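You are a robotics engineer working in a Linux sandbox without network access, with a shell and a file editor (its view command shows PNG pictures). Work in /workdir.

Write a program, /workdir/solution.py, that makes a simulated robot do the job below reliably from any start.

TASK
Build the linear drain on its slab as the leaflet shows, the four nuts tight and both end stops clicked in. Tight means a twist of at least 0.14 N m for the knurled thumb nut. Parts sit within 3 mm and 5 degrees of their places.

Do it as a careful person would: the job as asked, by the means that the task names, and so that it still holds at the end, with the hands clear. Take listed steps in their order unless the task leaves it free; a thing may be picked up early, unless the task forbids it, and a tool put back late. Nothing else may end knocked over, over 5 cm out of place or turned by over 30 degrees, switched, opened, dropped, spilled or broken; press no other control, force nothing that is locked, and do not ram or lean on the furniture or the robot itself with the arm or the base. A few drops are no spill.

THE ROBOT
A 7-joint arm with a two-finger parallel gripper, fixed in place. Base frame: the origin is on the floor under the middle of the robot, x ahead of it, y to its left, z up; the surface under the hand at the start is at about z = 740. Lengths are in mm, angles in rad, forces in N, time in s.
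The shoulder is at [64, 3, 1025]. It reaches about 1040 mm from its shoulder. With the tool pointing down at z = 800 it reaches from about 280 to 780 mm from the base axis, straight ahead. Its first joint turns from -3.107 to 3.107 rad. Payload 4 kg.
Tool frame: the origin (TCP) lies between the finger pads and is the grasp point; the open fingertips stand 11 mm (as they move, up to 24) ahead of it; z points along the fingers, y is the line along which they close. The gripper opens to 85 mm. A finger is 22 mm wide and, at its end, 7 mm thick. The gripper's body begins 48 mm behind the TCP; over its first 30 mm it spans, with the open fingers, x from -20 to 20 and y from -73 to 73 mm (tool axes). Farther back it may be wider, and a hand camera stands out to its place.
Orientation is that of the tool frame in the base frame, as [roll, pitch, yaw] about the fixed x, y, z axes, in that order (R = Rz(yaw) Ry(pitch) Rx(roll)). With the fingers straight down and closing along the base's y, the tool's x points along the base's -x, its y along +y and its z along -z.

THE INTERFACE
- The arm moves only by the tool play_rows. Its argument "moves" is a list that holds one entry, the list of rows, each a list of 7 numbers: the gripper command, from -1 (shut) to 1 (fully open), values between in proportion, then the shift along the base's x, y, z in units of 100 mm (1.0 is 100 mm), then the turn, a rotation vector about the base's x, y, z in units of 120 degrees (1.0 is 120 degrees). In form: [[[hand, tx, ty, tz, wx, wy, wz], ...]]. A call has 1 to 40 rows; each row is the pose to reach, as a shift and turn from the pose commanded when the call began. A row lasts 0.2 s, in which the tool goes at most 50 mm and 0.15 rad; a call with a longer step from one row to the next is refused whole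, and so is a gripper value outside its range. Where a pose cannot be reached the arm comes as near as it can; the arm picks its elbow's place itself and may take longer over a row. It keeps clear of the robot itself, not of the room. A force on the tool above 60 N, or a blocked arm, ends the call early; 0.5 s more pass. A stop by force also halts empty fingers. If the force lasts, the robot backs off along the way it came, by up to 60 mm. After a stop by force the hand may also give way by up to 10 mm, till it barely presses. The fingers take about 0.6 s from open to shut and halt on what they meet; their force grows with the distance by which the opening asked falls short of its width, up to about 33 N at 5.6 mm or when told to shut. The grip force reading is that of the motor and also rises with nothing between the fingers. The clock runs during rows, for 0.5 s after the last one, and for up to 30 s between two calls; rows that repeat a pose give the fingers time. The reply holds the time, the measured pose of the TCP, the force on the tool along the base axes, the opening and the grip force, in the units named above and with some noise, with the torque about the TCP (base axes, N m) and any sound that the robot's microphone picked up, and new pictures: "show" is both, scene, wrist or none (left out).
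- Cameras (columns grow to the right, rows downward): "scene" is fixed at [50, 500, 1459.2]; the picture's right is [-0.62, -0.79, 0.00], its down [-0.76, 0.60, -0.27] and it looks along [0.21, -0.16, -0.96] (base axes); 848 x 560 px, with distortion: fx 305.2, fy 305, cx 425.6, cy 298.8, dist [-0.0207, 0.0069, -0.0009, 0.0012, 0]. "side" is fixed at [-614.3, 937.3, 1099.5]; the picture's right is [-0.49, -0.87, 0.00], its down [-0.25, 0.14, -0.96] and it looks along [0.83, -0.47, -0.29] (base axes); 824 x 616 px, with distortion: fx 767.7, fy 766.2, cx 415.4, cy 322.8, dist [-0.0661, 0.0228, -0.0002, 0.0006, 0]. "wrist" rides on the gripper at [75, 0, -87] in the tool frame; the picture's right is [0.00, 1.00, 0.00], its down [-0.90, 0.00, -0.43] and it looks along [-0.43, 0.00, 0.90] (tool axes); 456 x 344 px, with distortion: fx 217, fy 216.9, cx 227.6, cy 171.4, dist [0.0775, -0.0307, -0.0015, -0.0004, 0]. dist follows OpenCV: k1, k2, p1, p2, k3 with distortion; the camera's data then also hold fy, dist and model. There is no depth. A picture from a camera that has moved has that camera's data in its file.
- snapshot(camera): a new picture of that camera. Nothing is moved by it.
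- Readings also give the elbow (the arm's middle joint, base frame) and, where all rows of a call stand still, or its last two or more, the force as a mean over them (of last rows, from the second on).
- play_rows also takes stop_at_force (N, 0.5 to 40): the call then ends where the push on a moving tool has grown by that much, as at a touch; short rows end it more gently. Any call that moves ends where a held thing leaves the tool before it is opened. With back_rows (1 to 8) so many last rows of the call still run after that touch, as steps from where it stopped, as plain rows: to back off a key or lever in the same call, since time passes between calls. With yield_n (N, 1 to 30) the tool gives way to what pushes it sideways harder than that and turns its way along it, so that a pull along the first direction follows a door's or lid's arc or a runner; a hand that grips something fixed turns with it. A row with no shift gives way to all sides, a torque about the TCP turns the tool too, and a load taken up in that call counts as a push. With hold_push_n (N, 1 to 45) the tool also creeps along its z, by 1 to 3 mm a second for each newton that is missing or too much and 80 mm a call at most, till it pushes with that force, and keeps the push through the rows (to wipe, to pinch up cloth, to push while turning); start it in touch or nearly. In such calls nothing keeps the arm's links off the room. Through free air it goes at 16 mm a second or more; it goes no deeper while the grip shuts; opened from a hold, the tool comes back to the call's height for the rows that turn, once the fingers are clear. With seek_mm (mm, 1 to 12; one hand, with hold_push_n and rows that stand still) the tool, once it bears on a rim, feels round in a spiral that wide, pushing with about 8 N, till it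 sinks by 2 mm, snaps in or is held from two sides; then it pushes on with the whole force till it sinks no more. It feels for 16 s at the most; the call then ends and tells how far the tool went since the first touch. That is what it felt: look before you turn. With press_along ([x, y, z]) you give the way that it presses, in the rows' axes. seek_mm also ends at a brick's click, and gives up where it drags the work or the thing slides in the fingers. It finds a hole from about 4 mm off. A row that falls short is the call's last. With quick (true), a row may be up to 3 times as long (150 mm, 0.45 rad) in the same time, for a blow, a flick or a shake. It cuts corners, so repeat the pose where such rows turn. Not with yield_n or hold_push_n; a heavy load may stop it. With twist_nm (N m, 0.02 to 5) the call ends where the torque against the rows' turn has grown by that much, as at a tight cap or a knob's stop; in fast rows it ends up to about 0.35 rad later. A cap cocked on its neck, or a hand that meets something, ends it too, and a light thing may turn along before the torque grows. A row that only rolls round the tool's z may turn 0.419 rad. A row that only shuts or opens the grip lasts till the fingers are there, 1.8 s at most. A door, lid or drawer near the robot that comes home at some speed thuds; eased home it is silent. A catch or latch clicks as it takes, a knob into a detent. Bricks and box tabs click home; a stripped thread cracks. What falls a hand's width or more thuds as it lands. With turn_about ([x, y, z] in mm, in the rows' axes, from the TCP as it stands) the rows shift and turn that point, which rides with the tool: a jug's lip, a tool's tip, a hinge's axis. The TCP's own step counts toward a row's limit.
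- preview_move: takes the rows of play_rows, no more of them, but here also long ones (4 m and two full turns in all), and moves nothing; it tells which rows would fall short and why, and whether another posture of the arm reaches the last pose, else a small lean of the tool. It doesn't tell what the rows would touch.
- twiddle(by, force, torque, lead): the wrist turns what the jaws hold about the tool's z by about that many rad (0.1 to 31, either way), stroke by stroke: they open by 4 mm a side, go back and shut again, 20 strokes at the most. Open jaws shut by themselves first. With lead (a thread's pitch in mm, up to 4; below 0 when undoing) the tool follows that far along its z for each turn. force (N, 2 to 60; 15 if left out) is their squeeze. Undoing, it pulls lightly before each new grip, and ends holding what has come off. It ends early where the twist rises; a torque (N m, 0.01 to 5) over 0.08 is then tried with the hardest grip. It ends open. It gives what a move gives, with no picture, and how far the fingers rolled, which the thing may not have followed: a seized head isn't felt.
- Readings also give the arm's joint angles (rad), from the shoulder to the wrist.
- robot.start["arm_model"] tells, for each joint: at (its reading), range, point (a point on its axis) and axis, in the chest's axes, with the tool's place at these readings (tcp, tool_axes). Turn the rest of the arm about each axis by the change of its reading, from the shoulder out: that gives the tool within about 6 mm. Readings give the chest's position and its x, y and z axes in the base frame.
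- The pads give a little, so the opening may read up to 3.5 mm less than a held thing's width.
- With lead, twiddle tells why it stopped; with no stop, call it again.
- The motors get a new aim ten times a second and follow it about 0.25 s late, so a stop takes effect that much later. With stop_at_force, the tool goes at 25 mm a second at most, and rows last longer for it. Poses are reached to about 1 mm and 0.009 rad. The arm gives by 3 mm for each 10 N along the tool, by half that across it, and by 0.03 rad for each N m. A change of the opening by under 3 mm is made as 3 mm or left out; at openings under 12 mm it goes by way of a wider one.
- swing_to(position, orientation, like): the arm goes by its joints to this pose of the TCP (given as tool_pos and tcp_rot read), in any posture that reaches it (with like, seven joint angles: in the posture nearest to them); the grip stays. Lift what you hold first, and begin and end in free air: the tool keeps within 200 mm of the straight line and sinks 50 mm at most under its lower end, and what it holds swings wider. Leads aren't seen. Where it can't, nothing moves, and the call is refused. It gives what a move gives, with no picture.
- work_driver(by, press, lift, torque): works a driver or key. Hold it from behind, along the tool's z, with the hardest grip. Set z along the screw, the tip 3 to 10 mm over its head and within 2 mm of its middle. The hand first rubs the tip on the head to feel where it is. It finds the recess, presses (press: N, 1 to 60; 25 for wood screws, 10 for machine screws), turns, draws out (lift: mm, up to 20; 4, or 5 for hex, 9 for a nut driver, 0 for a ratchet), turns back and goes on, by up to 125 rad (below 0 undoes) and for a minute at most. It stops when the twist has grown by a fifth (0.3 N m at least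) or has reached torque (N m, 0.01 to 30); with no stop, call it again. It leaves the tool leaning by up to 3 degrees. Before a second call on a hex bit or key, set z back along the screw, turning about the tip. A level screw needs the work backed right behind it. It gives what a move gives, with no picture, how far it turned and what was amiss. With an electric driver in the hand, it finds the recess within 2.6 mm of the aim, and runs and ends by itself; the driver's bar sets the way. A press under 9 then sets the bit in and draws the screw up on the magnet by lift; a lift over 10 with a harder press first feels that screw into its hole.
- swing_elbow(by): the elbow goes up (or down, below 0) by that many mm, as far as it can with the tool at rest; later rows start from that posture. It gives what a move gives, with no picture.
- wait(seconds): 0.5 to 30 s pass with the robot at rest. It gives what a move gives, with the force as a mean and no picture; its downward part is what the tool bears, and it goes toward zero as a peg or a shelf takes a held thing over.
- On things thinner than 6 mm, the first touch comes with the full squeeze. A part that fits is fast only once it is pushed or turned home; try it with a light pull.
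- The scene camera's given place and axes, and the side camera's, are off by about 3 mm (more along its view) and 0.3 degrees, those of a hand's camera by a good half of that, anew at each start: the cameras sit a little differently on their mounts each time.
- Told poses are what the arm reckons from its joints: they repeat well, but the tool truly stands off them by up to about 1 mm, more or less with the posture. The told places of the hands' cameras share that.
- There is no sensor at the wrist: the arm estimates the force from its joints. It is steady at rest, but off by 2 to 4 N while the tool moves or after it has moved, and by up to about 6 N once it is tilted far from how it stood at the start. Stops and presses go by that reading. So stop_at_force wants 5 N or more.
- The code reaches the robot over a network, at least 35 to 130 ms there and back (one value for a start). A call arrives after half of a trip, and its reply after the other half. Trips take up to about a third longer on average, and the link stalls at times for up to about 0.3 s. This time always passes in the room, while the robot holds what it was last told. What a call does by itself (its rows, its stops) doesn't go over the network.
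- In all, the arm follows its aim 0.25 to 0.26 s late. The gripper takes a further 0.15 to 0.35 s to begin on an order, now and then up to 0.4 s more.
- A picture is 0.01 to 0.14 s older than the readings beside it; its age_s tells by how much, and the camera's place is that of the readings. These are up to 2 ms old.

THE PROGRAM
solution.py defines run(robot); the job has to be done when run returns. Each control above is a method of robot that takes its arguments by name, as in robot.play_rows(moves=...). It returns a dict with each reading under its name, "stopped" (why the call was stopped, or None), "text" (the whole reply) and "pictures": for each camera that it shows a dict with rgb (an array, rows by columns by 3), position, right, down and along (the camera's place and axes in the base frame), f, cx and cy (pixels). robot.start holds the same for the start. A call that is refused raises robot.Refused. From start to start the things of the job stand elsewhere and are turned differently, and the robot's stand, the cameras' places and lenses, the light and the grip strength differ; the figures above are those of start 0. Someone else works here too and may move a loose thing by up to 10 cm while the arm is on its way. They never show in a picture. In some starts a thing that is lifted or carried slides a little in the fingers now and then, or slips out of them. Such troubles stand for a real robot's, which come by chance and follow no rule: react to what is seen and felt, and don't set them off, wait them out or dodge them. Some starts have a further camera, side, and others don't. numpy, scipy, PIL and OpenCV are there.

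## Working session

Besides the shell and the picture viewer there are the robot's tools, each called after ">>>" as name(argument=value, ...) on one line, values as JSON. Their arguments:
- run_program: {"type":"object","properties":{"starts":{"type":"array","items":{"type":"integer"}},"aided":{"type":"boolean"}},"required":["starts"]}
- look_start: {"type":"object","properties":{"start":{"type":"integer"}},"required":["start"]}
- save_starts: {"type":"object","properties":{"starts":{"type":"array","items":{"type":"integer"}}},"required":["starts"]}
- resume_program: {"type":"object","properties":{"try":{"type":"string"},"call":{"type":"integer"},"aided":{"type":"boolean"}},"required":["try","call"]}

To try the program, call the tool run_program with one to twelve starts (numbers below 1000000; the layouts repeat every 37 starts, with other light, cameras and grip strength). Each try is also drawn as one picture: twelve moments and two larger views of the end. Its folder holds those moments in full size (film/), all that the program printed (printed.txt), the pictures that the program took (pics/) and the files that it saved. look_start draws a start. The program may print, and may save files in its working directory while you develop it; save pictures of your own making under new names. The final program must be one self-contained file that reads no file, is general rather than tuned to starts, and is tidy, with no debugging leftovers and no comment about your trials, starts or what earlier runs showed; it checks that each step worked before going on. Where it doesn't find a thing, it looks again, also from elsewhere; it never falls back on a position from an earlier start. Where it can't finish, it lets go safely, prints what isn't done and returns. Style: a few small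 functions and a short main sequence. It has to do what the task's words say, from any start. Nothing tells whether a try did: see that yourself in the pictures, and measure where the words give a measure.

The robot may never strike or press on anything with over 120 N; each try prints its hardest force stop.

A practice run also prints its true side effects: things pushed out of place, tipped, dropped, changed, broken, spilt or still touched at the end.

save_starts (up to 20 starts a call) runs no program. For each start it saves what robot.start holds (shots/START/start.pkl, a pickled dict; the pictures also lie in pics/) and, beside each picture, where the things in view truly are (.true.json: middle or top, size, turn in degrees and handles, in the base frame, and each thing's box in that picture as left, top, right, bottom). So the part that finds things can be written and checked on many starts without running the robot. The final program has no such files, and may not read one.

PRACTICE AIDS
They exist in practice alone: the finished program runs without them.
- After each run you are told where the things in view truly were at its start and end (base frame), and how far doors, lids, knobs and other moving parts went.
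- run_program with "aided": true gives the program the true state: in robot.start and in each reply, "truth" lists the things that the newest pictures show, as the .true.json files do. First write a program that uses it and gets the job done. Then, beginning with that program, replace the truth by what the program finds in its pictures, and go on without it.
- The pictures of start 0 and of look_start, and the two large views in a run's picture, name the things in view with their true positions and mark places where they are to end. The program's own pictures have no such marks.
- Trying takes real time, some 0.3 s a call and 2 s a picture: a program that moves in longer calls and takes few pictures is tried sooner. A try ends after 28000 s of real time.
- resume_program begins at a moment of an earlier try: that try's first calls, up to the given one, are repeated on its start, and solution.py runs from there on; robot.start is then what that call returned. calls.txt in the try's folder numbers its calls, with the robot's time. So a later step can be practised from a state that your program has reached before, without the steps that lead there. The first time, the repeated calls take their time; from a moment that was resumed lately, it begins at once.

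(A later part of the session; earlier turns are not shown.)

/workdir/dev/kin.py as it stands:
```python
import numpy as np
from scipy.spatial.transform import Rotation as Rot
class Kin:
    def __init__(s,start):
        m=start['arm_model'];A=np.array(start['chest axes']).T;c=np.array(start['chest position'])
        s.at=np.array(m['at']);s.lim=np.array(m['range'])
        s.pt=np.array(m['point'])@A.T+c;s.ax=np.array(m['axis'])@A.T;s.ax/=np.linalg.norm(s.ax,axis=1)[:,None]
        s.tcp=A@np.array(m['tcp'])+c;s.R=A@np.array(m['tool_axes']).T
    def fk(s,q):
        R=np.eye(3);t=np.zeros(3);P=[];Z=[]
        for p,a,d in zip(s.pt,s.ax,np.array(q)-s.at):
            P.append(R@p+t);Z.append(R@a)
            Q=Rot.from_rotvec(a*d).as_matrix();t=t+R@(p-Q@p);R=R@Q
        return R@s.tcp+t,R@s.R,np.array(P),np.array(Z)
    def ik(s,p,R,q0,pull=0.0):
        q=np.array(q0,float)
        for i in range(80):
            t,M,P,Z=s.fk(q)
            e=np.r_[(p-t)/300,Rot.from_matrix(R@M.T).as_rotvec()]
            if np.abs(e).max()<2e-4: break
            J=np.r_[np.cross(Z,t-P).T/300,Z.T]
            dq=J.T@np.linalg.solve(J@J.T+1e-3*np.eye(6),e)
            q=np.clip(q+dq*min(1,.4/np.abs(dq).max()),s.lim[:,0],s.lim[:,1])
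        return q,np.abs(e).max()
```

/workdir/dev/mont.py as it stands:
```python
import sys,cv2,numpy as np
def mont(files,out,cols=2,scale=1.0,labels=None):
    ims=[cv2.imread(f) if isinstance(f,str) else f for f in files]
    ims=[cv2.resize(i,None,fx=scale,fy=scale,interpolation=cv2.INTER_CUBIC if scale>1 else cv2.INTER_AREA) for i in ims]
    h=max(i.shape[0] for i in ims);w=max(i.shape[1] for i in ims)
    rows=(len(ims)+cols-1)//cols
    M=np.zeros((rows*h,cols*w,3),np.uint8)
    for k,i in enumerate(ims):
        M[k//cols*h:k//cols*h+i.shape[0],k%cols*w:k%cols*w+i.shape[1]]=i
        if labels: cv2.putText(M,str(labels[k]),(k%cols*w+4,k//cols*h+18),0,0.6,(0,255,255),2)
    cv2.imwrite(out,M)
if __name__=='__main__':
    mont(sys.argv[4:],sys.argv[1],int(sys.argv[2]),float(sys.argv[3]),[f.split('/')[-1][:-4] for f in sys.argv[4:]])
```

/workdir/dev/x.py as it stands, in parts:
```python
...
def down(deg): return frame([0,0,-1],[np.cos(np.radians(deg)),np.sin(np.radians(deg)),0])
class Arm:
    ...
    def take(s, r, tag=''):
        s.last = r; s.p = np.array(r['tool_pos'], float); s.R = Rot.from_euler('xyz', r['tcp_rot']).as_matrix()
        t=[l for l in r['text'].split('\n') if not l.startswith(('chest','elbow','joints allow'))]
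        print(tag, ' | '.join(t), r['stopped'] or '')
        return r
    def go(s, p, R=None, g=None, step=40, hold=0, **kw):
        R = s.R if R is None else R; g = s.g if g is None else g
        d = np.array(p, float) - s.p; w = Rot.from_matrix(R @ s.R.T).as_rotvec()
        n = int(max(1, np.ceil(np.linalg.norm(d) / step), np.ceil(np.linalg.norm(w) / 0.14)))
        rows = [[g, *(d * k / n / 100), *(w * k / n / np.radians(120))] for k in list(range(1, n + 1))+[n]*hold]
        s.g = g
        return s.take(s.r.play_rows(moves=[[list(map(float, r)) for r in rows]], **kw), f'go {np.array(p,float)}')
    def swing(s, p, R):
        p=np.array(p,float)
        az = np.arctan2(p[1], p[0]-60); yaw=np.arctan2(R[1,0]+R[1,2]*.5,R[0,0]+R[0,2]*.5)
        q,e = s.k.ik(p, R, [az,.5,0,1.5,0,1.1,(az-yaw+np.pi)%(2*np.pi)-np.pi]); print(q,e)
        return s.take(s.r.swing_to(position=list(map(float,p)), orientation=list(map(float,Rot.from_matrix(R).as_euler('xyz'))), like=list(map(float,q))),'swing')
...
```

View /workdir/dev/m1.png

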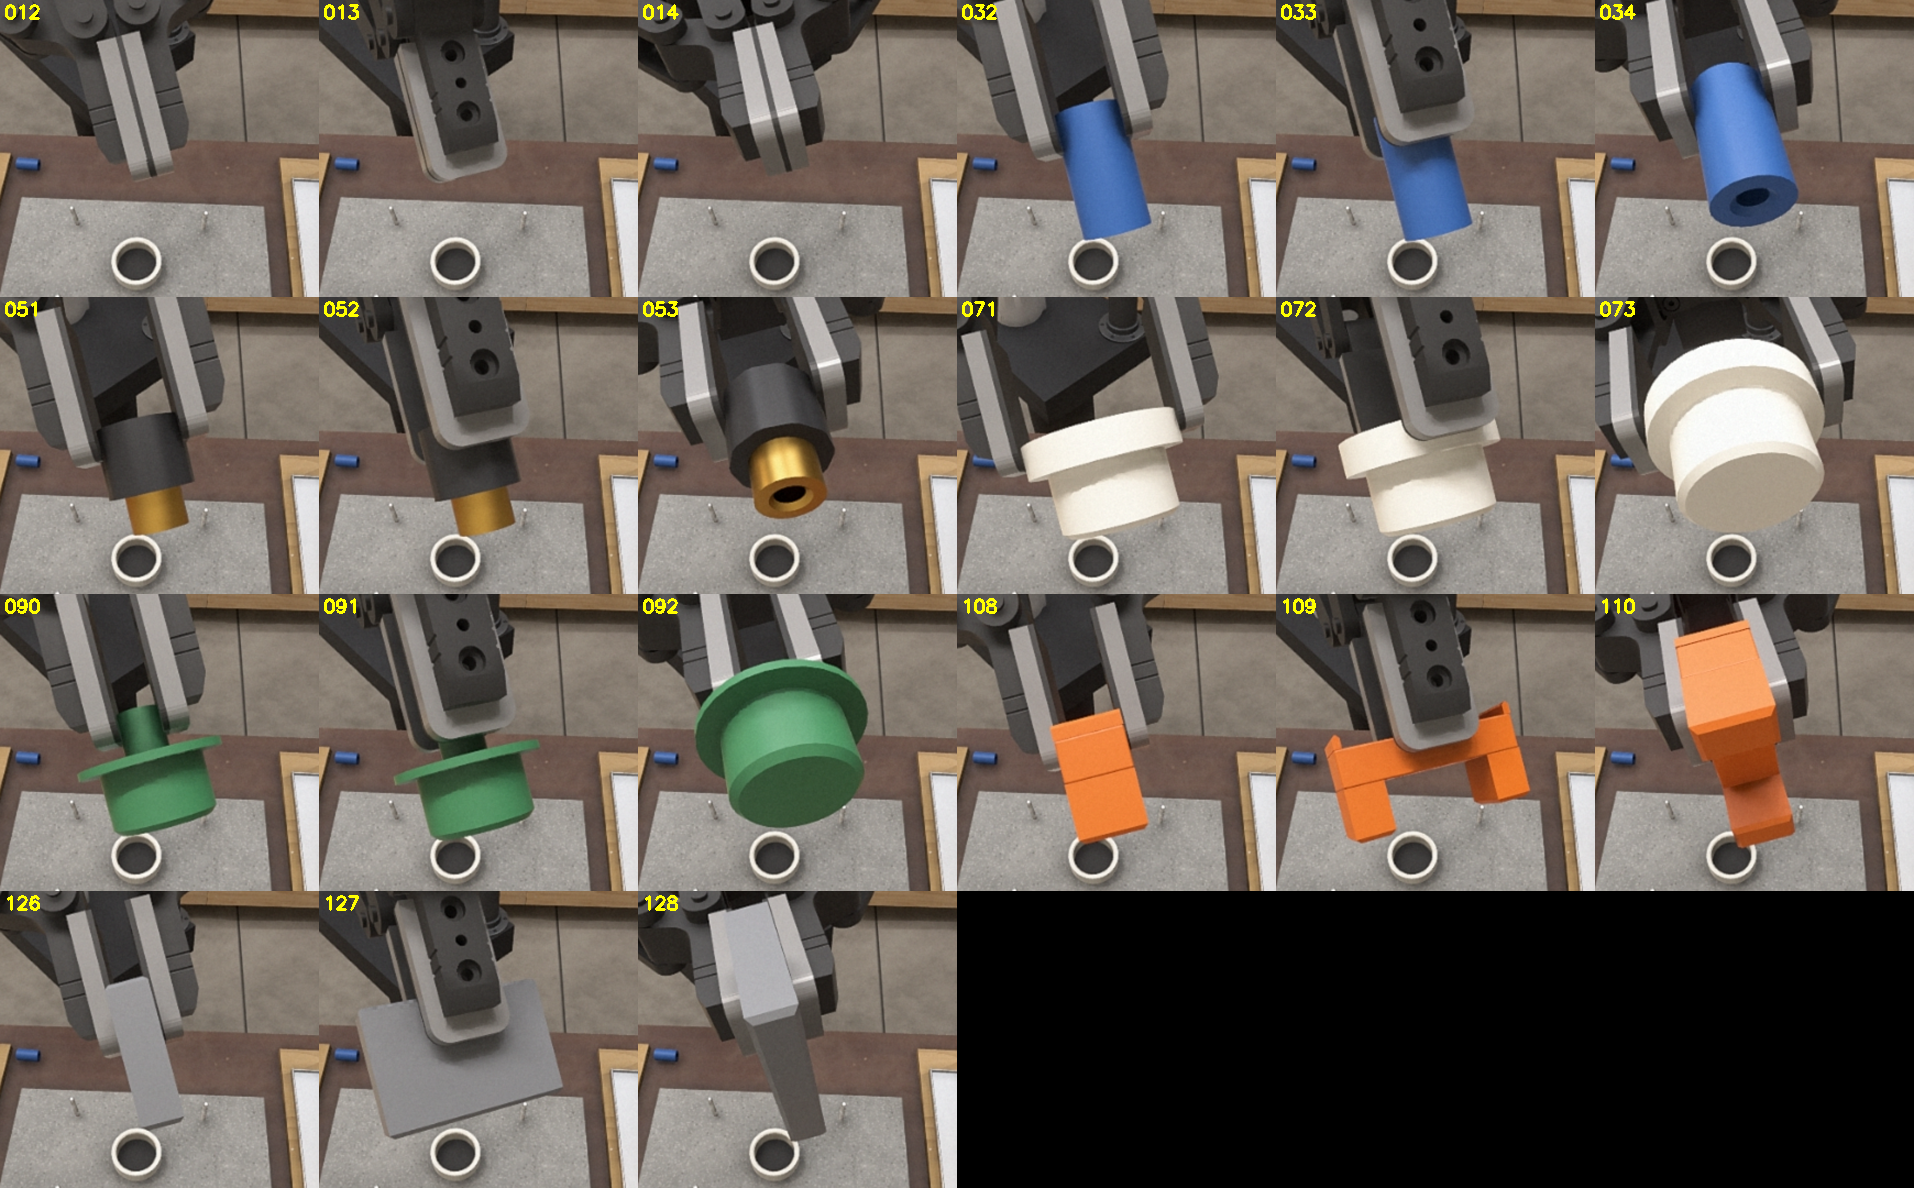

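View /workdir/dev/m2.png

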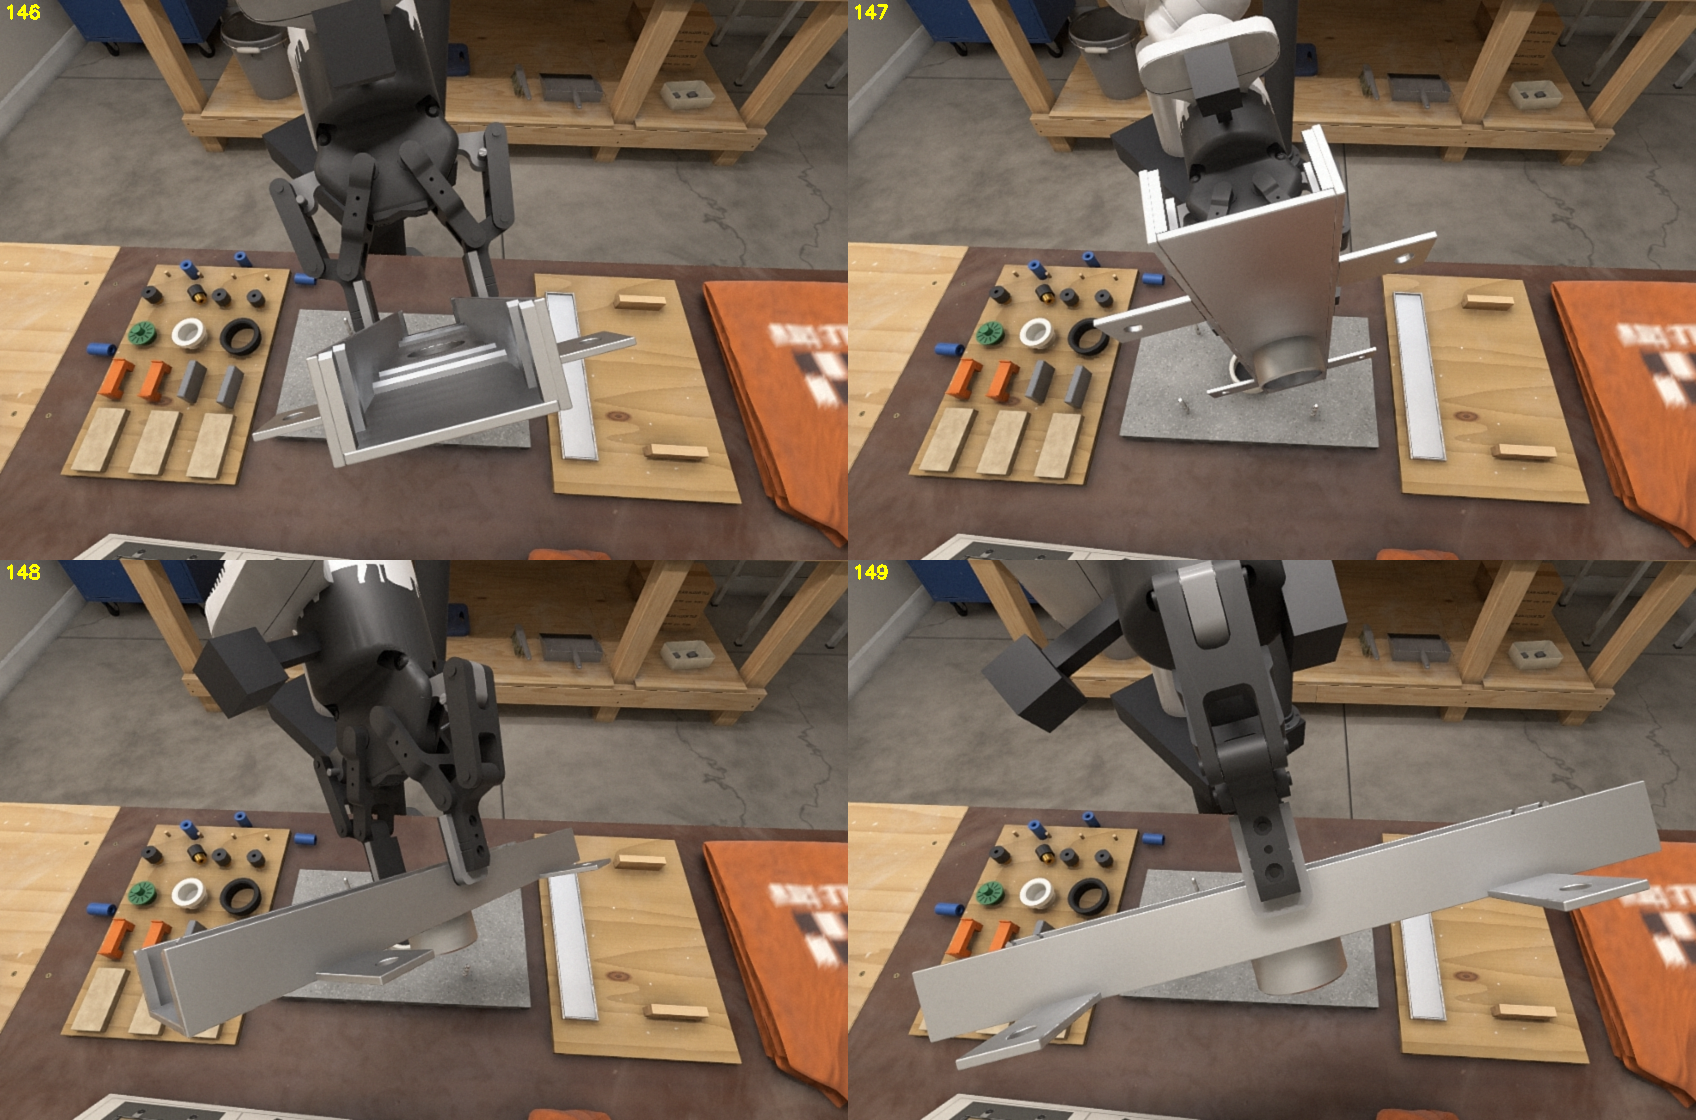

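```bash
cd /workdir
sed -i "s/        print(tag, ' | '.join(t), r\['stopped'\] or '')/        print(tag, ' | '.join(t), r['stopped'] or '',file=open('log.txt','a'))/; s/; print(q,e)//" dev/x.py
cat > solution.py <<'E'
import sys,json,glob; sys.path.insert(0,'/workdir/dev')
from x import *
def run(robot):
    a = Arm(robot)
    T=robot.start['truth']; json.dump(T,open('truth.json','w'))
    if isinstance(T,dict): T=T['things']
    est=[np.array(t['centre'][:2])+o for n,o in (('odour trap',(-199,257)),('hair sieve',(-252,310)),('outlet seal',(-146,204)),('drain channel',(264,-221))) for t in T if t['name']==n]
    S=np.r_[np.median(est,0),760]
    u=np.array([.7071,-.7071,0]);v=np.array([.7071,.7071,0])
    def pose(t, dist, tilt=25, yaw=None):
        if yaw is None: yaw=np.degrees(np.arctan2(t[1],t[0]-60))
        R = down(yaw) @ Rot.from_euler('y', tilt, degrees=True).as_matrix()
        al = R @ np.array([-.431, 0, .902]); dn = R @ np.array([-.902, 0, -.431])
        c = np.array(t) - al * dist + dn * dist * 0.25
        return c - R @ [75, 0, -87], R
    def look(*x,**k): a.go(*pose(*x,**k),show='wrist')
    p,R=pose([330,500,760],440); a.swing(p,R); robot.snapshot(camera='wrist')
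    look(S,230,25)
    look(S-300*u-20*v,300,25)
    look(S+320*u+110*v,290,25,45)
    look(S+320*u-60*v,290,25,45)
    look(S+230*u+20*v,230,25,45)
    look(S+410*u+20*v,230,25,45)
    look(S+320*u-90*v,200,0,45)
E
```

```text
(no output)
```

>>> run_program(starts=[38,39,40,41,42,43,44,45,46,47,48,49], aided=true)

```text
start 38: the program ran to its end; ended at 24 s after 9 calls; force stops 0; side effects: none; picture: runs/009_start38/film.png
truly, at the start (base frame, mm): outlet seal middle [470.0, 180.0, 763.0], turned -45.0 degrees; height sleeve middle [485.0, 266.0, 756.0], turned 72.0 degrees; height sleeve middle [424.0, 67.0, 768.0], turned -45.0 degrees; height sleeve middle [504.0, -29.0, 768.0], turned -128.0 degrees; height sleeve middle [604.0, 33.0, 756.0], turned -175.0 degrees; drain channel middle [56.0, 600.0, 779.0], turned 44.0 degrees; support bridge middle [593.0, 157.0, 766.0], turned -45.0 degrees; support bridge middle [632.0, 117.0, 766.0], turned -45.0 degrees; odour trap middle [366.0, 98.0, 765.0], turned -161.0 degrees; hair sieve middle [576.0, 74.0, 767.0], turned -45.0 degrees; tile carrier middle [191.0, 568.0, 756.0], turned -140.0 degrees; stone strip middle [576.0, 286.0, 758.0], turned 45.0 degrees; stone strip middle [629.0, 233.0, 758.0], turned 45.0 degrees; stone strip middle [682.0, 180.0, 758.0], turned 45.0 degrees; knurled thumb nut middle [418.0, 141.0, 766.0], turned -45.0 degrees; knurled thumb nut middle [457.0, 101.0, 766.0], turned -45.0 degrees
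truly, at the end (base frame, mm): outlet seal middle [470.0, 180.0, 763.0], turned -45.0 degrees; height sleeve middle [485.0, 266.0, 756.0], turned 72.0 degrees; height sleeve middle [424.0, 67.0, 768.0], turned -45.0 degrees; height sleeve middle [504.0, -29.0, 768.0], turned -128.0 degrees; height sleeve middle [604.0, 33.0, 756.0], turned -175.0 degrees; drain channel middle [56.0, 600.0, 779.0], turned 44.0 degrees; support bridge middle [593.0, 157.0, 766.0], turned -45.0 degrees; support bridge middle [632.0, 117.0, 766.0], turned -45.0 degrees; odour trap middle [366.0, 98.0, 765.0], turned -161.0 degrees; hair sieve middle [576.0, 74.0, 767.0], turned -45.0 degrees; tile carrier middle [191.0, 568.0, 756.0], turned -140.0 degrees; stone strip middle [576.0, 286.0, 758.0], turned 45.0 degrees; stone strip middle [629.0, 233.0, 758.0], turned 45.0 degrees; stone strip middle [682.0, 180.0, 758.0], turned 45.0 degrees; knurled thumb nut middle [418.0, 141.0, 766.0], turned -45.0 degrees; knurled thumb nut middle [457.0, 101.0, 766.0], turned -45.0 degrees

start 39: the program ran to its end; ended at 22 s after 9 calls; force stops 0; side effects: none; picture: runs/009_start39/film.png
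truly, at the start (base frame, mm): outlet seal middle [400.0, 322.0, 763.0], turned -45.0 degrees; height sleeve middle [286.0, 261.0, 768.0], turned 7.0 degrees; height sleeve middle [453.0, 107.0, 768.0], turned -64.0 degrees; height sleeve middle [422.0, 414.0, 756.0], turned -96.0 degrees; height sleeve middle [389.0, 194.0, 768.0], turned -41.0 degrees; drain channel middle [-14.0, 751.0, 779.0], turned 44.0 degrees; support bridge middle [522.0, 298.0, 766.0], turned -45.0 degrees; support bridge middle [561.0, 259.0, 766.0], turned -45.0 degrees; odour trap middle [453.0, 269.0, 765.0], turned -45.0 degrees; hair sieve middle [519.0, 192.0, 767.0], turned 45.0 degrees; tile carrier middle [32.0, 638.0, 756.0], turned -135.0 degrees; stone strip middle [506.0, 428.0, 758.0], turned 45.0 degrees; stone strip middle [559.0, 375.0, 758.0], turned 45.0 degrees; stone strip middle [612.0, 322.0, 758.0], turned 45.0 degrees; knurled thumb nut middle [347.0, 282.0, 766.0], turned -45.0 degrees; knurled thumb nut middle [387.0, 243.0, 766.0], turned -45.0 degrees
truly, at the end (base frame, mm): outlet seal middle [400.0, 322.0, 763.0], turned -45.0 degrees; height sleeve middle [286.0, 261.0, 768.0], turned 7.0 degrees; height sleeve middle [453.0, 107.0, 768.0], turned -64.0 degrees; height sleeve middle [422.0, 414.0, 756.0], turned -96.0 degrees; height sleeve middle [389.0, 194.0, 768.0], turned -41.0 degrees; drain channel middle [-14.0, 751.0, 779.0], turned 44.0 degrees; support bridge middle [522.0, 298.0, 766.0], turned -45.0 degrees; support bridge middle [561.0, 259.0, 766.0], turned -45.0 degrees; odour trap middle [453.0, 269.0, 765.0], turned -45.0 degrees; hair sieve middle [519.0, 192.0, 767.0], turned 45.0 degrees; tile carrier middle [32.0, 638.0,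 756.0], turned -135.0 degrees; stone strip middle [506.0, 428.0, 758.0], turned 45.0 degrees; stone strip middle [559.0, 375.0, 758.0], turned 45.0 degrees; stone strip middle [612.0, 322.0, 758.0], turned 45.0 degrees; knurled thumb nut middle [347.0, 282.0, 766.0], turned -45.0 degrees; knurled thumb nut middle [387.0, 243.0, 766.0], turned -45.0 degrees

start 40: the program ran to its end; ended at 23 s after 9 calls; force stops 0; side effects: none; picture: runs/009_start40/film.png
truly, at the start (base frame, mm): outlet seal middle [435.0, 286.0, 763.0], turned -45.0 degrees; height sleeve middle [603.0, 148.0, 748.0], turned 44.0 degrees; height sleeve middle [435.0, 124.0, 768.0], turned -93.0 degrees; height sleeve middle [303.0, 253.0, 748.0], turned -138.0 degrees; height sleeve middle [361.0, 156.0, 756.0], turned -57.0 degrees; drain channel middle [28.0, 728.0, 779.0], turned 44.0 degrees; support bridge middle [557.0, 263.0, 766.0], turned -45.0 degrees; support bridge middle [597.0, 223.0, 766.0], turned -45.0 degrees; odour trap middle [488.0, 233.0, 765.0], turned -45.0 degrees; hair sieve middle [541.0, 180.0, 767.0], turned -45.0 degrees; tile carrier middle [112.0, 641.0, 756.0], turned 44.0 degrees; stone strip middle [541.0, 392.0, 758.0], turned 45.0 degrees; stone strip middle [594.0, 339.0, 758.0], turned 45.0 degrees; stone strip middle [647.0, 286.0, 758.0], turned 45.0 degrees; knurled thumb nut middle [383.0, 247.0, 766.0], turned -45.0 degrees; knurled thumb nut middle [422.0, 207.0, 766.0], turned -45.0 degrees
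truly, at the end (base frame, mm): outlet seal middle [435.0, 286.0, 763.0], turned -45.0 degrees; height sleeve middle [603.0, 148.0, 748.0], turned 44.0 degrees; height sleeve middle [435.0, 124.0, 768.0], turned -93.0 degrees; height sleeve middle [303.0, 253.0, 748.0], turned -138.0 degrees; height sleeve middle [361.0, 156.0, 756.0], turned -57.0 degrees; drain channel middle [28.0, 728.0, 779.0], turned 44.0 degrees; support bridge middle [557.0, 263.0, 766.0], turned -45.0 degrees; support bridge middle [597.0, 223.0, 766.0], turned -45.0 degrees; odour trap middle [488.0, 233.0, 765.0], turned -45.0 degrees; hair sieve middle [541.0, 180.0, 767.0], turned -45.0 degrees; tile carrier middle [112.0, 641.0, 756.0], turned 44.0 degrees; stone strip middle [541.0, 392.0, 758.0], turned 45.0 degrees; stone strip middle [594.0, 339.0, 758.0], turned 45.0 degrees; stone strip middle [647.0, 286.0, 758.0], turned 45.0 degrees; knurled thumb nut middle [383.0, 247.0, 766.0], turned -45.0 degrees; knurled thumb nut middle [422.0, 207.0, 766.0], turned -45.0 degrees

start 41: the program ran to its end; ended at 22 s after 9 calls; force stops 0; side effects: none; picture: runs/009_start41/film.png
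truly, at the start (base frame, mm): outlet seal middle [506.0, 216.0, 763.0], turned -45.0 degrees; height sleeve middle [564.0, 373.0, 748.0], turned 42.0 degrees; height sleeve middle [414.0, 165.0, 768.0], turned -136.0 degrees; height sleeve middle [499.0, 63.0, 768.0], turned -45.0 degrees; height sleeve middle [453.0, 63.0, 756.0], turned -135.0 degrees; drain channel middle [124.0, 673.0, 779.0], turned 44.0 degrees; support bridge middle [628.0, 192.0, 766.0], turned -45.0 degrees; support bridge middle [650.0, 168.0, 766.0], turned -54.0 degrees; odour trap middle [559.0, 163.0, 765.0], turned -45.0 degrees; hair sieve middle [643.0, 65.0, 759.0], turned 0.0 degrees; tile carrier middle [207.0, 587.0, 756.0], turned 44.0 degrees; stone strip middle [612.0, 322.0, 758.0], turned 45.0 degrees; stone strip middle [665.0, 269.0, 758.0], turned 45.0 degrees; stone strip middle [718.0, 216.0, 758.0], turned 45.0 degrees; knurled thumb nut middle [453.0, 176.0, 766.0], turned -45.0 degrees; knurled thumb nut middle [493.0, 136.0, 766.0], turned -45.0 degrees
truly, at the end (base frame, mm): outlet seal middle [506.0, 216.0, 763.0], turned -45.0 degrees; height sleeve middle [564.0, 373.0, 748.0], turned 42.0 degrees; height sleeve middle [414.0, 165.0, 768.0], turned -136.0 degrees; height sleeve middle [499.0, 63.0, 768.0], turned -45.0 degrees; height sleeve middle [453.0, 63.0, 756.0], turned -135.0 degrees; drain channel middle [124.0, 673.0, 779.0], turned 44.0 degrees; support bridge middle [628.0, 192.0, 766.0], turned -45.0 degrees; support bridge middle [650.0, 168.0, 766.0], turned -54.0 degrees; odour trap middle [559.0, 163.0, 765.0], turned -45.0 degrees; hair sieve middle [643.0, 65.0, 759.0], turned 0.0 degrees; tile carrier middle [207.0, 587.0, 756.0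], turned 44.0 degrees; stone strip middle [612.0, 322.0, 758.0], turned 45.0 degrees; stone strip middle [665.0, 269.0, 758.0], turned 45.0 degrees; stone strip middle [718.0, 216.0, 758.0], turned 45.0 degrees; knurled thumb nut middle [453.0, 176.0, 766.0], turned -45.0 degrees; knurled thumb nut middle [493.0, 136.0, 766.0], turned -45.0 degrees

start 42: the program ran to its end; ended at 23 s after 9 calls; force stops 0; side effects: none; picture: runs/009_start42/film.png
truly, at the start (base frame, mm): outlet seal middle [470.0, 322.0, 763.0], turned -45.0 degrees; height sleeve middle [328.0, 274.0, 748.0], turned -120.0 degrees; height sleeve middle [414.0, 202.0, 768.0], turned -34.0 degrees; height sleeve middle [702.0, 241.0, 748.0], turned 49.0 degrees; height sleeve middle [520.0, 117.0, 768.0], turned -115.0 degrees; drain channel middle [59.0, 760.0, 779.0], turned 47.0 degrees; support bridge middle [622.0, 177.0, 748.0], turned -32.0 degrees; support bridge middle [632.0, 259.0, 766.0], turned -45.0 degrees; odour trap middle [414.0, 159.0, 759.0], turned -44.0 degrees; hair sieve middle [576.0, 216.0, 767.0], turned -45.0 degrees; tile carrier middle [147.0, 677.0, 756.0], turned 47.0 degrees; stone strip middle [576.0, 428.0, 758.0], turned 45.0 degrees; stone strip middle [629.0, 375.0, 758.0], turned 45.0 degrees; stone strip middle [682.0, 322.0, 758.0], turned 45.0 degrees; knurled thumb nut middle [418.0, 282.0, 766.0], turned -45.0 degrees; knurled thumb nut middle [458.0, 243.0, 766.0], turned -45.0 degrees
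truly, at the end (base frame, mm): outlet seal middle [470.0, 322.0, 763.0], turned -45.0 degrees; height sleeve middle [328.0, 274.0, 748.0], turned -120.0 degrees; height sleeve middle [414.0, 202.0, 768.0], turned -34.0 degrees; height sleeve middle [702.0, 241.0, 748.0], turned 49.0 degrees; height sleeve middle [520.0, 117.0, 768.0], turned -115.0 degrees; drain channel middle [59.0, 760.0, 779.0], turned 47.0 degrees; support bridge middle [622.0, 177.0, 748.0], turned -32.0 degrees; support bridge middle [632.0, 259.0, 766.0], turned -45.0 degrees; odour trap middle [414.0, 159.0, 759.0], turned -44.0 degrees; hair sieve middle [576.0, 216.0, 767.0], turned -45.0 degrees; tile carrier middle [147.0, 677.0, 756.0], turned 47.0 degrees; stone strip middle [576.0, 428.0, 758.0], turned 45.0 degrees; stone strip middle [629.0, 375.0, 758.0], turned 45.0 degrees; stone strip middle [682.0, 322.0, 758.0], turned 45.0 degrees; knurled thumb nut middle [418.0, 282.0, 766.0], turned -45.0 degrees; knurled thumb nut middle [458.0, 243.0, 766.0], turned -45.0 degrees

start 43: the program ran to its end; ended at 21 s after 9 calls; force stops 0; side effects: none; picture: runs/009_start43/film.png
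truly, at the start (base frame, mm): outlet seal middle [576.0, 286.0, 763.0], turned -45.0 degrees; height sleeve middle [517.0, 177.0, 768.0], turned -164.0 degrees; height sleeve middle [521.0, 117.0, 748.0], turned -47.0 degrees; height sleeve middle [595.0, 385.0, 748.0], turned 46.0 degrees; height sleeve middle [680.0, 109.0, 756.0], turned 126.0 degrees; drain channel middle [224.0, 753.0, 777.0], turned -136.0 degrees; support bridge middle [699.0, 263.0, 766.0], turned -45.0 degrees; support bridge middle [738.0, 223.0, 766.0], turned -45.0 degrees; odour trap middle [629.0, 233.0, 765.0], turned -45.0 degrees; hair sieve middle [682.0, 180.0, 767.0], turned -45.0 degrees; tile carrier middle [251.0, 634.0, 756.0], turned 44.0 degrees; stone strip middle [682.0, 392.0, 758.0], turned 45.0 degrees; stone strip middle [735.0, 339.0, 758.0], turned 45.0 degrees; stone strip middle [788.0, 286.0, 758.0], turned 45.0 degrees; knurled thumb nut middle [524.0, 247.0, 766.0], turned -45.0 degrees; knurled thumb nut middle [564.0, 207.0, 766.0], turned -45.0 degrees
truly, at the end (base frame, mm): outlet seal middle [576.0, 286.0, 763.0], turned -45.0 degrees; height sleeve middle [517.0, 177.0, 768.0], turned -164.0 degrees; height sleeve middle [521.0, 117.0, 748.0], turned -47.0 degrees; height sleeve middle [595.0, 385.0, 748.0], turned 46.0 degrees; height sleeve middle [680.0, 109.0, 756.0], turned 126.0 degrees; drain channel middle [224.0, 753.0, 777.0], turned -136.0 degrees; support bridge middle [699.0, 263.0, 766.0], turned -45.0 degrees; support bridge middle [738.0, 223.0, 766.0], turned -45.0 degrees; odour trap middle [629.0, 233.0, 765.0], turned -45.0 degrees; hair sieve middle [682.0, 180.0, 767.0], turned -45.0 degrees; tile carrier middle [251.0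, 634.0, 756.0], turned 44.0 degrees; stone strip middle [682.0, 392.0, 758.0], turned 45.0 degrees; stone strip middle [735.0, 339.0, 758.0], turned 45.0 degrees; stone strip middle [788.0, 286.0, 758.0], turned 45.0 degrees; knurled thumb nut middle [524.0, 247.0, 766.0], turned -45.0 degrees; knurled thumb nut middle [564.0, 207.0, 766.0], turned -45.0 degrees

start 44: the program ran to its end; ended at 20 s after 9 calls; force stops 0; side effects: none; picture: runs/009_start44/film.png
truly, at the start (base frame, mm): outlet seal middle [523.0, 267.0, 763.0], turned 140.0 degrees; height sleeve middle [436.0, 197.0, 768.0], turned -71.0 degrees; height sleeve middle [431.0, 124.0, 748.0], turned 136.0 degrees; height sleeve middle [519.0, 100.0, 768.0], turned -18.0 degrees; height sleeve middle [590.0, 47.0, 768.0], turned -169.0 degrees; drain channel middle [127.0, 676.0, 779.0], turned 45.0 degrees; support bridge middle [663.0, 228.0, 766.0], turned -45.0 degrees; support bridge middle [703.0, 188.0, 766.0], turned -45.0 degrees; odour trap middle [594.0, 198.0, 765.0], turned -45.0 degrees; hair sieve middle [689.0, 86.0, 757.0], turned -141.0 degrees; tile carrier middle [212.0, 591.0, 756.0], turned 45.0 degrees; stone strip middle [647.0, 357.0, 758.0], turned 45.0 degrees; stone strip middle [700.0, 304.0, 758.0], turned 45.0 degrees; stone strip middle [783.0, 219.0, 757.0], turned -43.0 degrees; knurled thumb nut middle [474.0, 225.0, 763.0], turned -14.0 degrees; knurled thumb nut middle [528.0, 172.0, 766.0], turned -45.0 degrees
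truly, at the end (base frame, mm): outlet seal middle [523.0, 267.0, 763.0], turned 140.0 degrees; height sleeve middle [436.0, 197.0, 768.0], turned -71.0 degrees; height sleeve middle [431.0, 124.0, 748.0], turned 136.0 degrees; height sleeve middle [519.0, 100.0, 768.0], turned -18.0 degrees; height sleeve middle [590.0, 47.0, 768.0], turned -169.0 degrees; drain channel middle [127.0, 676.0, 779.0], turned 45.0 degrees; support bridge middle [663.0, 228.0, 766.0], turned -45.0 degrees; support bridge middle [703.0, 188.0, 766.0], turned -45.0 degrees; odour trap middle [594.0, 198.0, 765.0], turned -45.0 degrees; hair sieve middle [689.0, 86.0, 757.0], turned -141.0 degrees; tile carrier middle [212.0, 591.0, 756.0], turned 45.0 degrees; stone strip middle [647.0, 357.0, 758.0], turned 45.0 degrees; stone strip middle [700.0, 304.0, 758.0], turned 45.0 degrees; stone strip middle [783.0, 219.0, 757.0], turned -43.0 degrees; knurled thumb nut middle [474.0, 225.0, 763.0], turned -14.0 degrees; knurled thumb nut middle [528.0, 172.0, 766.0], turned -45.0 degrees

start 45: the program ran to its end; ended at 20 s after 9 calls; force stops 0; side effects: none; picture: runs/009_start45/film.png
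truly, at the start (base frame, mm): outlet seal middle [435.0, 286.0, 763.0], turned -45.0 degrees; height sleeve middle [476.0, 103.0, 768.0], turned -34.0 degrees; height sleeve middle [388.0, 173.0, 768.0], turned -45.0 degrees; height sleeve middle [599.0, 374.0, 768.0], turned -43.0 degrees; height sleeve middle [512.0, 82.0, 756.0], turned -162.0 degrees; drain channel middle [41.0, 740.0, 779.0], turned 46.0 degrees; support bridge middle [557.0, 263.0, 766.0], turned -45.0 degrees; support bridge middle [597.0, 223.0, 766.0], turned -45.0 degrees; odour trap middle [488.0, 233.0, 765.0], turned -45.0 degrees; hair sieve middle [541.0, 180.0, 767.0], turned -45.0 degrees; tile carrier middle [127.0, 657.0, 756.0], turned 46.0 degrees; stone strip middle [541.0, 392.0, 758.0], turned 45.0 degrees; stone strip middle [583.0, 330.0, 758.0], turned 134.0 degrees; stone strip middle [647.0, 286.0, 758.0], turned 45.0 degrees; knurled thumb nut middle [383.0, 247.0, 766.0], turned -45.0 degrees; knurled thumb nut middle [422.0, 207.0, 766.0], turned -45.0 degrees
truly, at the end (base frame, mm): outlet seal middle [435.0, 286.0, 763.0], turned -45.0 degrees; height sleeve middle [476.0, 103.0, 768.0], turned -34.0 degrees; height sleeve middle [388.0, 173.0, 768.0], turned -45.0 degrees; height sleeve middle [599.0, 374.0, 768.0], turned -43.0 degrees; height sleeve middle [512.0, 82.0, 756.0], turned -162.0 degrees; drain channel middle [41.0, 740.0, 779.0], turned 46.0 degrees; support bridge middle [557.0, 263.0, 766.0], turned -45.0 degrees; support bridge middle [597.0, 223.0, 766.0], turned -45.0 degrees; odour trap middle [488.0, 233.0, 765.0], turned -45.0 degrees; hair sieve middle [541.0, 180.0, 767.0], turned -45.0 degrees; tile carrier middle [127.0, 657.0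, 756.0], turned 46.0 degrees; stone strip middle [541.0, 392.0, 758.0], turned 45.0 degrees; stone strip middle [583.0, 330.0, 758.0], turned 134.0 degrees; stone strip middle [647.0, 286.0, 758.0], turned 45.0 degrees; knurled thumb nut middle [383.0, 247.0, 766.0], turned -45.0 degrees; knurled thumb nut middle [422.0, 207.0, 766.0], turned -45.0 degrees

start 46: the program ran to its end; ended at 20 s after 9 calls; force stops 0; side effects: none; picture: runs/009_start46/film.png
truly, at the start (base frame, mm): outlet seal middle [422.0, 350.0, 763.0], turned -43.0 degrees; height sleeve middle [317.0, 339.0, 748.0], turned -133.0 degrees; height sleeve middle [645.0, 273.0, 748.0], turned 47.0 degrees; height sleeve middle [409.0, 213.0, 768.0], turned 133.0 degrees; height sleeve middle [581.0, 207.0, 748.0], turned -128.0 degrees; drain channel middle [27.0, 797.0, 779.0], turned 44.0 degrees; support bridge middle [454.0, 155.0, 766.0], turned 154.0 degrees; support bridge middle [586.0, 293.0, 766.0], turned -43.0 degrees; odour trap middle [477.0, 299.0, 765.0], turned -43.0 degrees; hair sieve middle [532.0, 248.0, 767.0], turned -43.0 degrees; tile carrier middle [110.0, 710.0, 756.0], turned 44.0 degrees; stone strip middle [524.0, 460.0, 758.0], turned 47.0 degrees; stone strip middle [579.0, 409.0, 758.0], turned 47.0 degrees; stone strip middle [634.0, 358.0, 758.0], turned 47.0 degrees; knurled thumb nut middle [371.0, 309.0, 766.0], turned -43.0 degrees; knurled thumb nut middle [412.0, 270.0, 766.0], turned -43.0 degrees
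truly, at the end (base frame, mm): outlet seal middle [422.0, 350.0, 763.0], turned -43.0 degrees; height sleeve middle [317.0, 339.0, 748.0], turned -133.0 degrees; height sleeve middle [645.0, 273.0, 748.0], turned 47.0 degrees; height sleeve middle [409.0, 213.0, 768.0], turned 133.0 degrees; height sleeve middle [581.0, 207.0, 748.0], turned -128.0 degrees; drain channel middle [27.0, 797.0, 779.0], turned 44.0 degrees; support bridge middle [454.0, 155.0, 766.0], turned 154.0 degrees; support bridge middle [586.0, 293.0, 766.0], turned -43.0 degrees; odour trap middle [477.0, 299.0, 765.0], turned -43.0 degrees; hair sieve middle [532.0, 248.0, 767.0], turned -43.0 degrees; tile carrier middle [110.0, 710.0, 756.0], turned 44.0 degrees; stone strip middle [524.0, 460.0, 758.0], turned 47.0 degrees; stone strip middle [579.0, 409.0, 758.0], turned 47.0 degrees; stone strip middle [634.0, 358.0, 758.0], turned 47.0 degrees; knurled thumb nut middle [371.0, 309.0, 766.0], turned -43.0 degrees; knurled thumb nut middle [412.0, 270.0, 766.0], turned -43.0 degrees

start 47: the program ran to its end; ended at 21 s after 9 calls; force stops 0; side effects: none; picture: runs/009_start47/film.png
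truly, at the start (base frame, mm): outlet seal middle [435.0, 286.0, 763.0], turned -45.0 degrees; height sleeve middle [341.0, 153.0, 748.0], turned 118.0 degrees; height sleeve middle [321.0, 272.0, 748.0], turned 49.0 degrees; height sleeve middle [297.0, 228.0, 748.0], turned 63.0 degrees; height sleeve middle [657.0, 201.0, 748.0], turned 48.0 degrees; drain channel middle [47.0, 732.0, 779.0], turned 45.0 degrees; support bridge middle [557.0, 263.0, 766.0], turned -45.0 degrees; support bridge middle [597.0, 223.0, 766.0], turned -45.0 degrees; odour trap middle [488.0, 233.0, 765.0], turned -45.0 degrees; hair sieve middle [565.0, 163.0, 767.0], turned 71.0 degrees; tile carrier middle [132.0, 648.0, 756.0], turned 45.0 degrees; stone strip middle [541.0, 392.0, 758.0], turned 45.0 degrees; stone strip middle [594.0, 339.0, 758.0], turned 45.0 degrees; stone strip middle [647.0, 286.0, 758.0], turned 45.0 degrees; knurled thumb nut middle [383.0, 247.0, 766.0], turned -45.0 degrees; knurled thumb nut middle [422.0, 207.0, 766.0], turned -45.0 degrees
truly, at the end (base frame, mm): outlet seal middle [435.0, 286.0, 763.0], turned -45.0 degrees; height sleeve middle [341.0, 153.0, 748.0], turned 118.0 degrees; height sleeve middle [321.0, 272.0, 748.0], turned 49.0 degrees; height sleeve middle [297.0, 228.0, 748.0], turned 63.0 degrees; height sleeve middle [657.0, 201.0, 748.0], turned 48.0 degrees; drain channel middle [47.0, 732.0, 779.0], turned 45.0 degrees; support bridge middle [557.0, 263.0, 766.0], turned -45.0 degrees; support bridge middle [597.0, 223.0, 766.0], turned -45.0 degrees; odour trap middle [488.0, 233.0, 765.0], turned -45.0 degrees; hair sieve middle [565.0, 163.0, 767.0], turned 71.0 degrees; tile carrier middle [132.0, 648.0, 756.0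], turned 45.0 degrees; stone strip middle [541.0, 392.0, 758.0], turned 45.0 degrees; stone strip middle [594.0, 339.0, 758.0], turned 45.0 degrees; stone strip middle [647.0, 286.0, 758.0], turned 45.0 degrees; knurled thumb nut middle [383.0, 247.0, 766.0], turned -45.0 degrees; knurled thumb nut middle [422.0, 207.0, 766.0], turned -45.0 degrees

start 48: the program ran to its end; ended at 22 s after 9 calls; force stops 0; side effects: none; picture: runs/009_start48/film.png
truly, at the start (base frame, mm): outlet seal middle [506.0, 357.0, 763.0], turned -45.0 degrees; height sleeve middle [419.0, 284.0, 768.0], turned -45.0 degrees; height sleeve middle [459.0, 244.0, 768.0], turned -45.0 degrees; height sleeve middle [508.0, 170.0, 768.0], turned 168.0 degrees; height sleeve middle [554.0, 124.0, 756.0], turned -11.0 degrees; drain channel middle [99.0, 806.0, 779.0], turned 45.0 degrees; support bridge middle [628.0, 334.0, 766.0], turned -45.0 degrees; support bridge middle [686.0, 277.0, 766.0], turned 137.0 degrees; odour trap middle [559.0, 304.0, 765.0], turned -45.0 degrees; hair sieve middle [612.0, 251.0, 767.0], turned -45.0 degrees; tile carrier middle [184.0, 721.0, 756.0], turned 45.0 degrees; stone strip middle [593.0, 468.0, 758.0], turned 119.0 degrees; stone strip middle [665.0, 410.0, 758.0], turned 45.0 degrees; stone strip middle [718.0, 357.0, 758.0], turned 45.0 degrees; knurled thumb nut middle [453.0, 317.0, 766.0], turned -45.0 degrees; knurled thumb nut middle [493.0, 278.0, 766.0], turned -45.0 degrees
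truly, at the end (base frame, mm): outlet seal middle [506.0, 357.0, 763.0], turned -45.0 degrees; height sleeve middle [419.0, 284.0, 768.0], turned -45.0 degrees; height sleeve middle [459.0, 244.0, 768.0], turned -45.0 degrees; height sleeve middle [508.0, 170.0, 768.0], turned 168.0 degrees; height sleeve middle [554.0, 124.0, 756.0], turned -11.0 degrees; drain channel middle [99.0, 806.0, 779.0], turned 45.0 degrees; support bridge middle [628.0, 334.0, 766.0], turned -45.0 degrees; support bridge middle [686.0, 277.0, 766.0], turned 137.0 degrees; odour trap middle [559.0, 304.0, 765.0], turned -45.0 degrees; hair sieve middle [612.0, 251.0, 767.0], turned -45.0 degrees; tile carrier middle [184.0, 721.0, 756.0], turned 45.0 degrees; stone strip middle [593.0, 468.0, 758.0], turned 119.0 degrees; stone strip middle [665.0, 410.0, 758.0], turned 45.0 degrees; stone strip middle [718.0, 357.0, 758.0], turned 45.0 degrees; knurled thumb nut middle [453.0, 317.0, 766.0], turned -45.0 degrees; knurled thumb nut middle [493.0, 278.0, 766.0], turned -45.0 degrees

start 49: the program ran to its end; ended at 19 s after 9 calls; force stops 0; side effects: none; picture: runs/009_start49/film.png
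truly, at the start (base frame, mm): outlet seal middle [435.0, 357.0, 763.0], turned -45.0 degrees; height sleeve middle [324.0, 339.0, 748.0], turned 32.0 degrees; height sleeve middle [452.0, 454.0, 748.0], turned 48.0 degrees; height sleeve middle [521.0, 248.0, 768.0], turned 136.0 degrees; height sleeve middle [344.0, 362.0, 748.0], turned 88.0 degrees; drain channel middle [29.0, 787.0, 779.0], turned 45.0 degrees; support bridge middle [639.0, 250.0, 748.0], turned 118.0 degrees; support bridge middle [567.0, 317.0, 766.0], turned -75.0 degrees; odour trap middle [488.0, 304.0, 765.0], turned -45.0 degrees; hair sieve middle [505.0, 194.0, 767.0], turned -152.0 degrees; tile carrier middle [114.0, 702.0, 756.0], turned 45.0 degrees; stone strip middle [525.0, 467.0, 758.0], turned 152.0 degrees; stone strip middle [594.0, 410.0, 758.0], turned 45.0 degrees; stone strip middle [647.0, 357.0, 758.0], turned 45.0 degrees; knurled thumb nut middle [383.0, 317.0, 766.0], turned -45.0 degrees; knurled thumb nut middle [422.0, 278.0, 766.0], turned -45.0 degrees
truly, at the end (base frame, mm): outlet seal middle [435.0, 357.0, 763.0], turned -45.0 degrees; height sleeve middle [324.0, 339.0, 748.0], turned 32.0 degrees; height sleeve middle [452.0, 454.0, 748.0], turned 48.0 degrees; height sleeve middle [521.0, 248.0, 768.0], turned 136.0 degrees; height sleeve middle [344.0, 362.0, 748.0], turned 88.0 degrees; drain channel middle [29.0, 787.0, 779.0], turned 45.0 degrees; support bridge middle [639.0, 250.0, 748.0], turned 118.0 degrees; support bridge middle [567.0, 317.0, 766.0], turned -75.0 degrees; odour trap middle [488.0, 304.0, 765.0], turned -45.0 degrees; hair sieve middle [505.0, 194.0, 767.0], turned -152.0 degrees; tile carrier middle [114.0, 702.0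, 756.0], turned 45.0 degrees; stone strip middle [525.0, 467.0, 758.0], turned 152.0 degrees; stone strip middle [594.0, 410.0, 758.0], turned 45.0 degrees; stone strip middle [647.0, 357.0, 758.0], turned 45.0 degrees; knurled thumb nut middle [383.0, 317.0, 766.0], turned -45.0 degrees; knurled thumb nut middle [422.0, 278.0, 766.0], turned -45.0 degrees
```

```bash
cd /workdir
python3 - <<'E'
import sys,glob; sys.path.insert(0,'dev')
from mont import mont
import cv2
ims=[];lab=[]
for s in range(38,50):
    fs=sorted(glob.glob(f'runs/009_start{s}/pics/*wrist.png'))[1:]
    ims+= [cv2.imread(fs[0])[:300]]; lab+=[s]
    ims+= [cv2.imread(fs[4])[:300]]; lab+=[s]
mont(ims,'dev/m1.png',4,1,lab)
E
```

```text
(no output)
```

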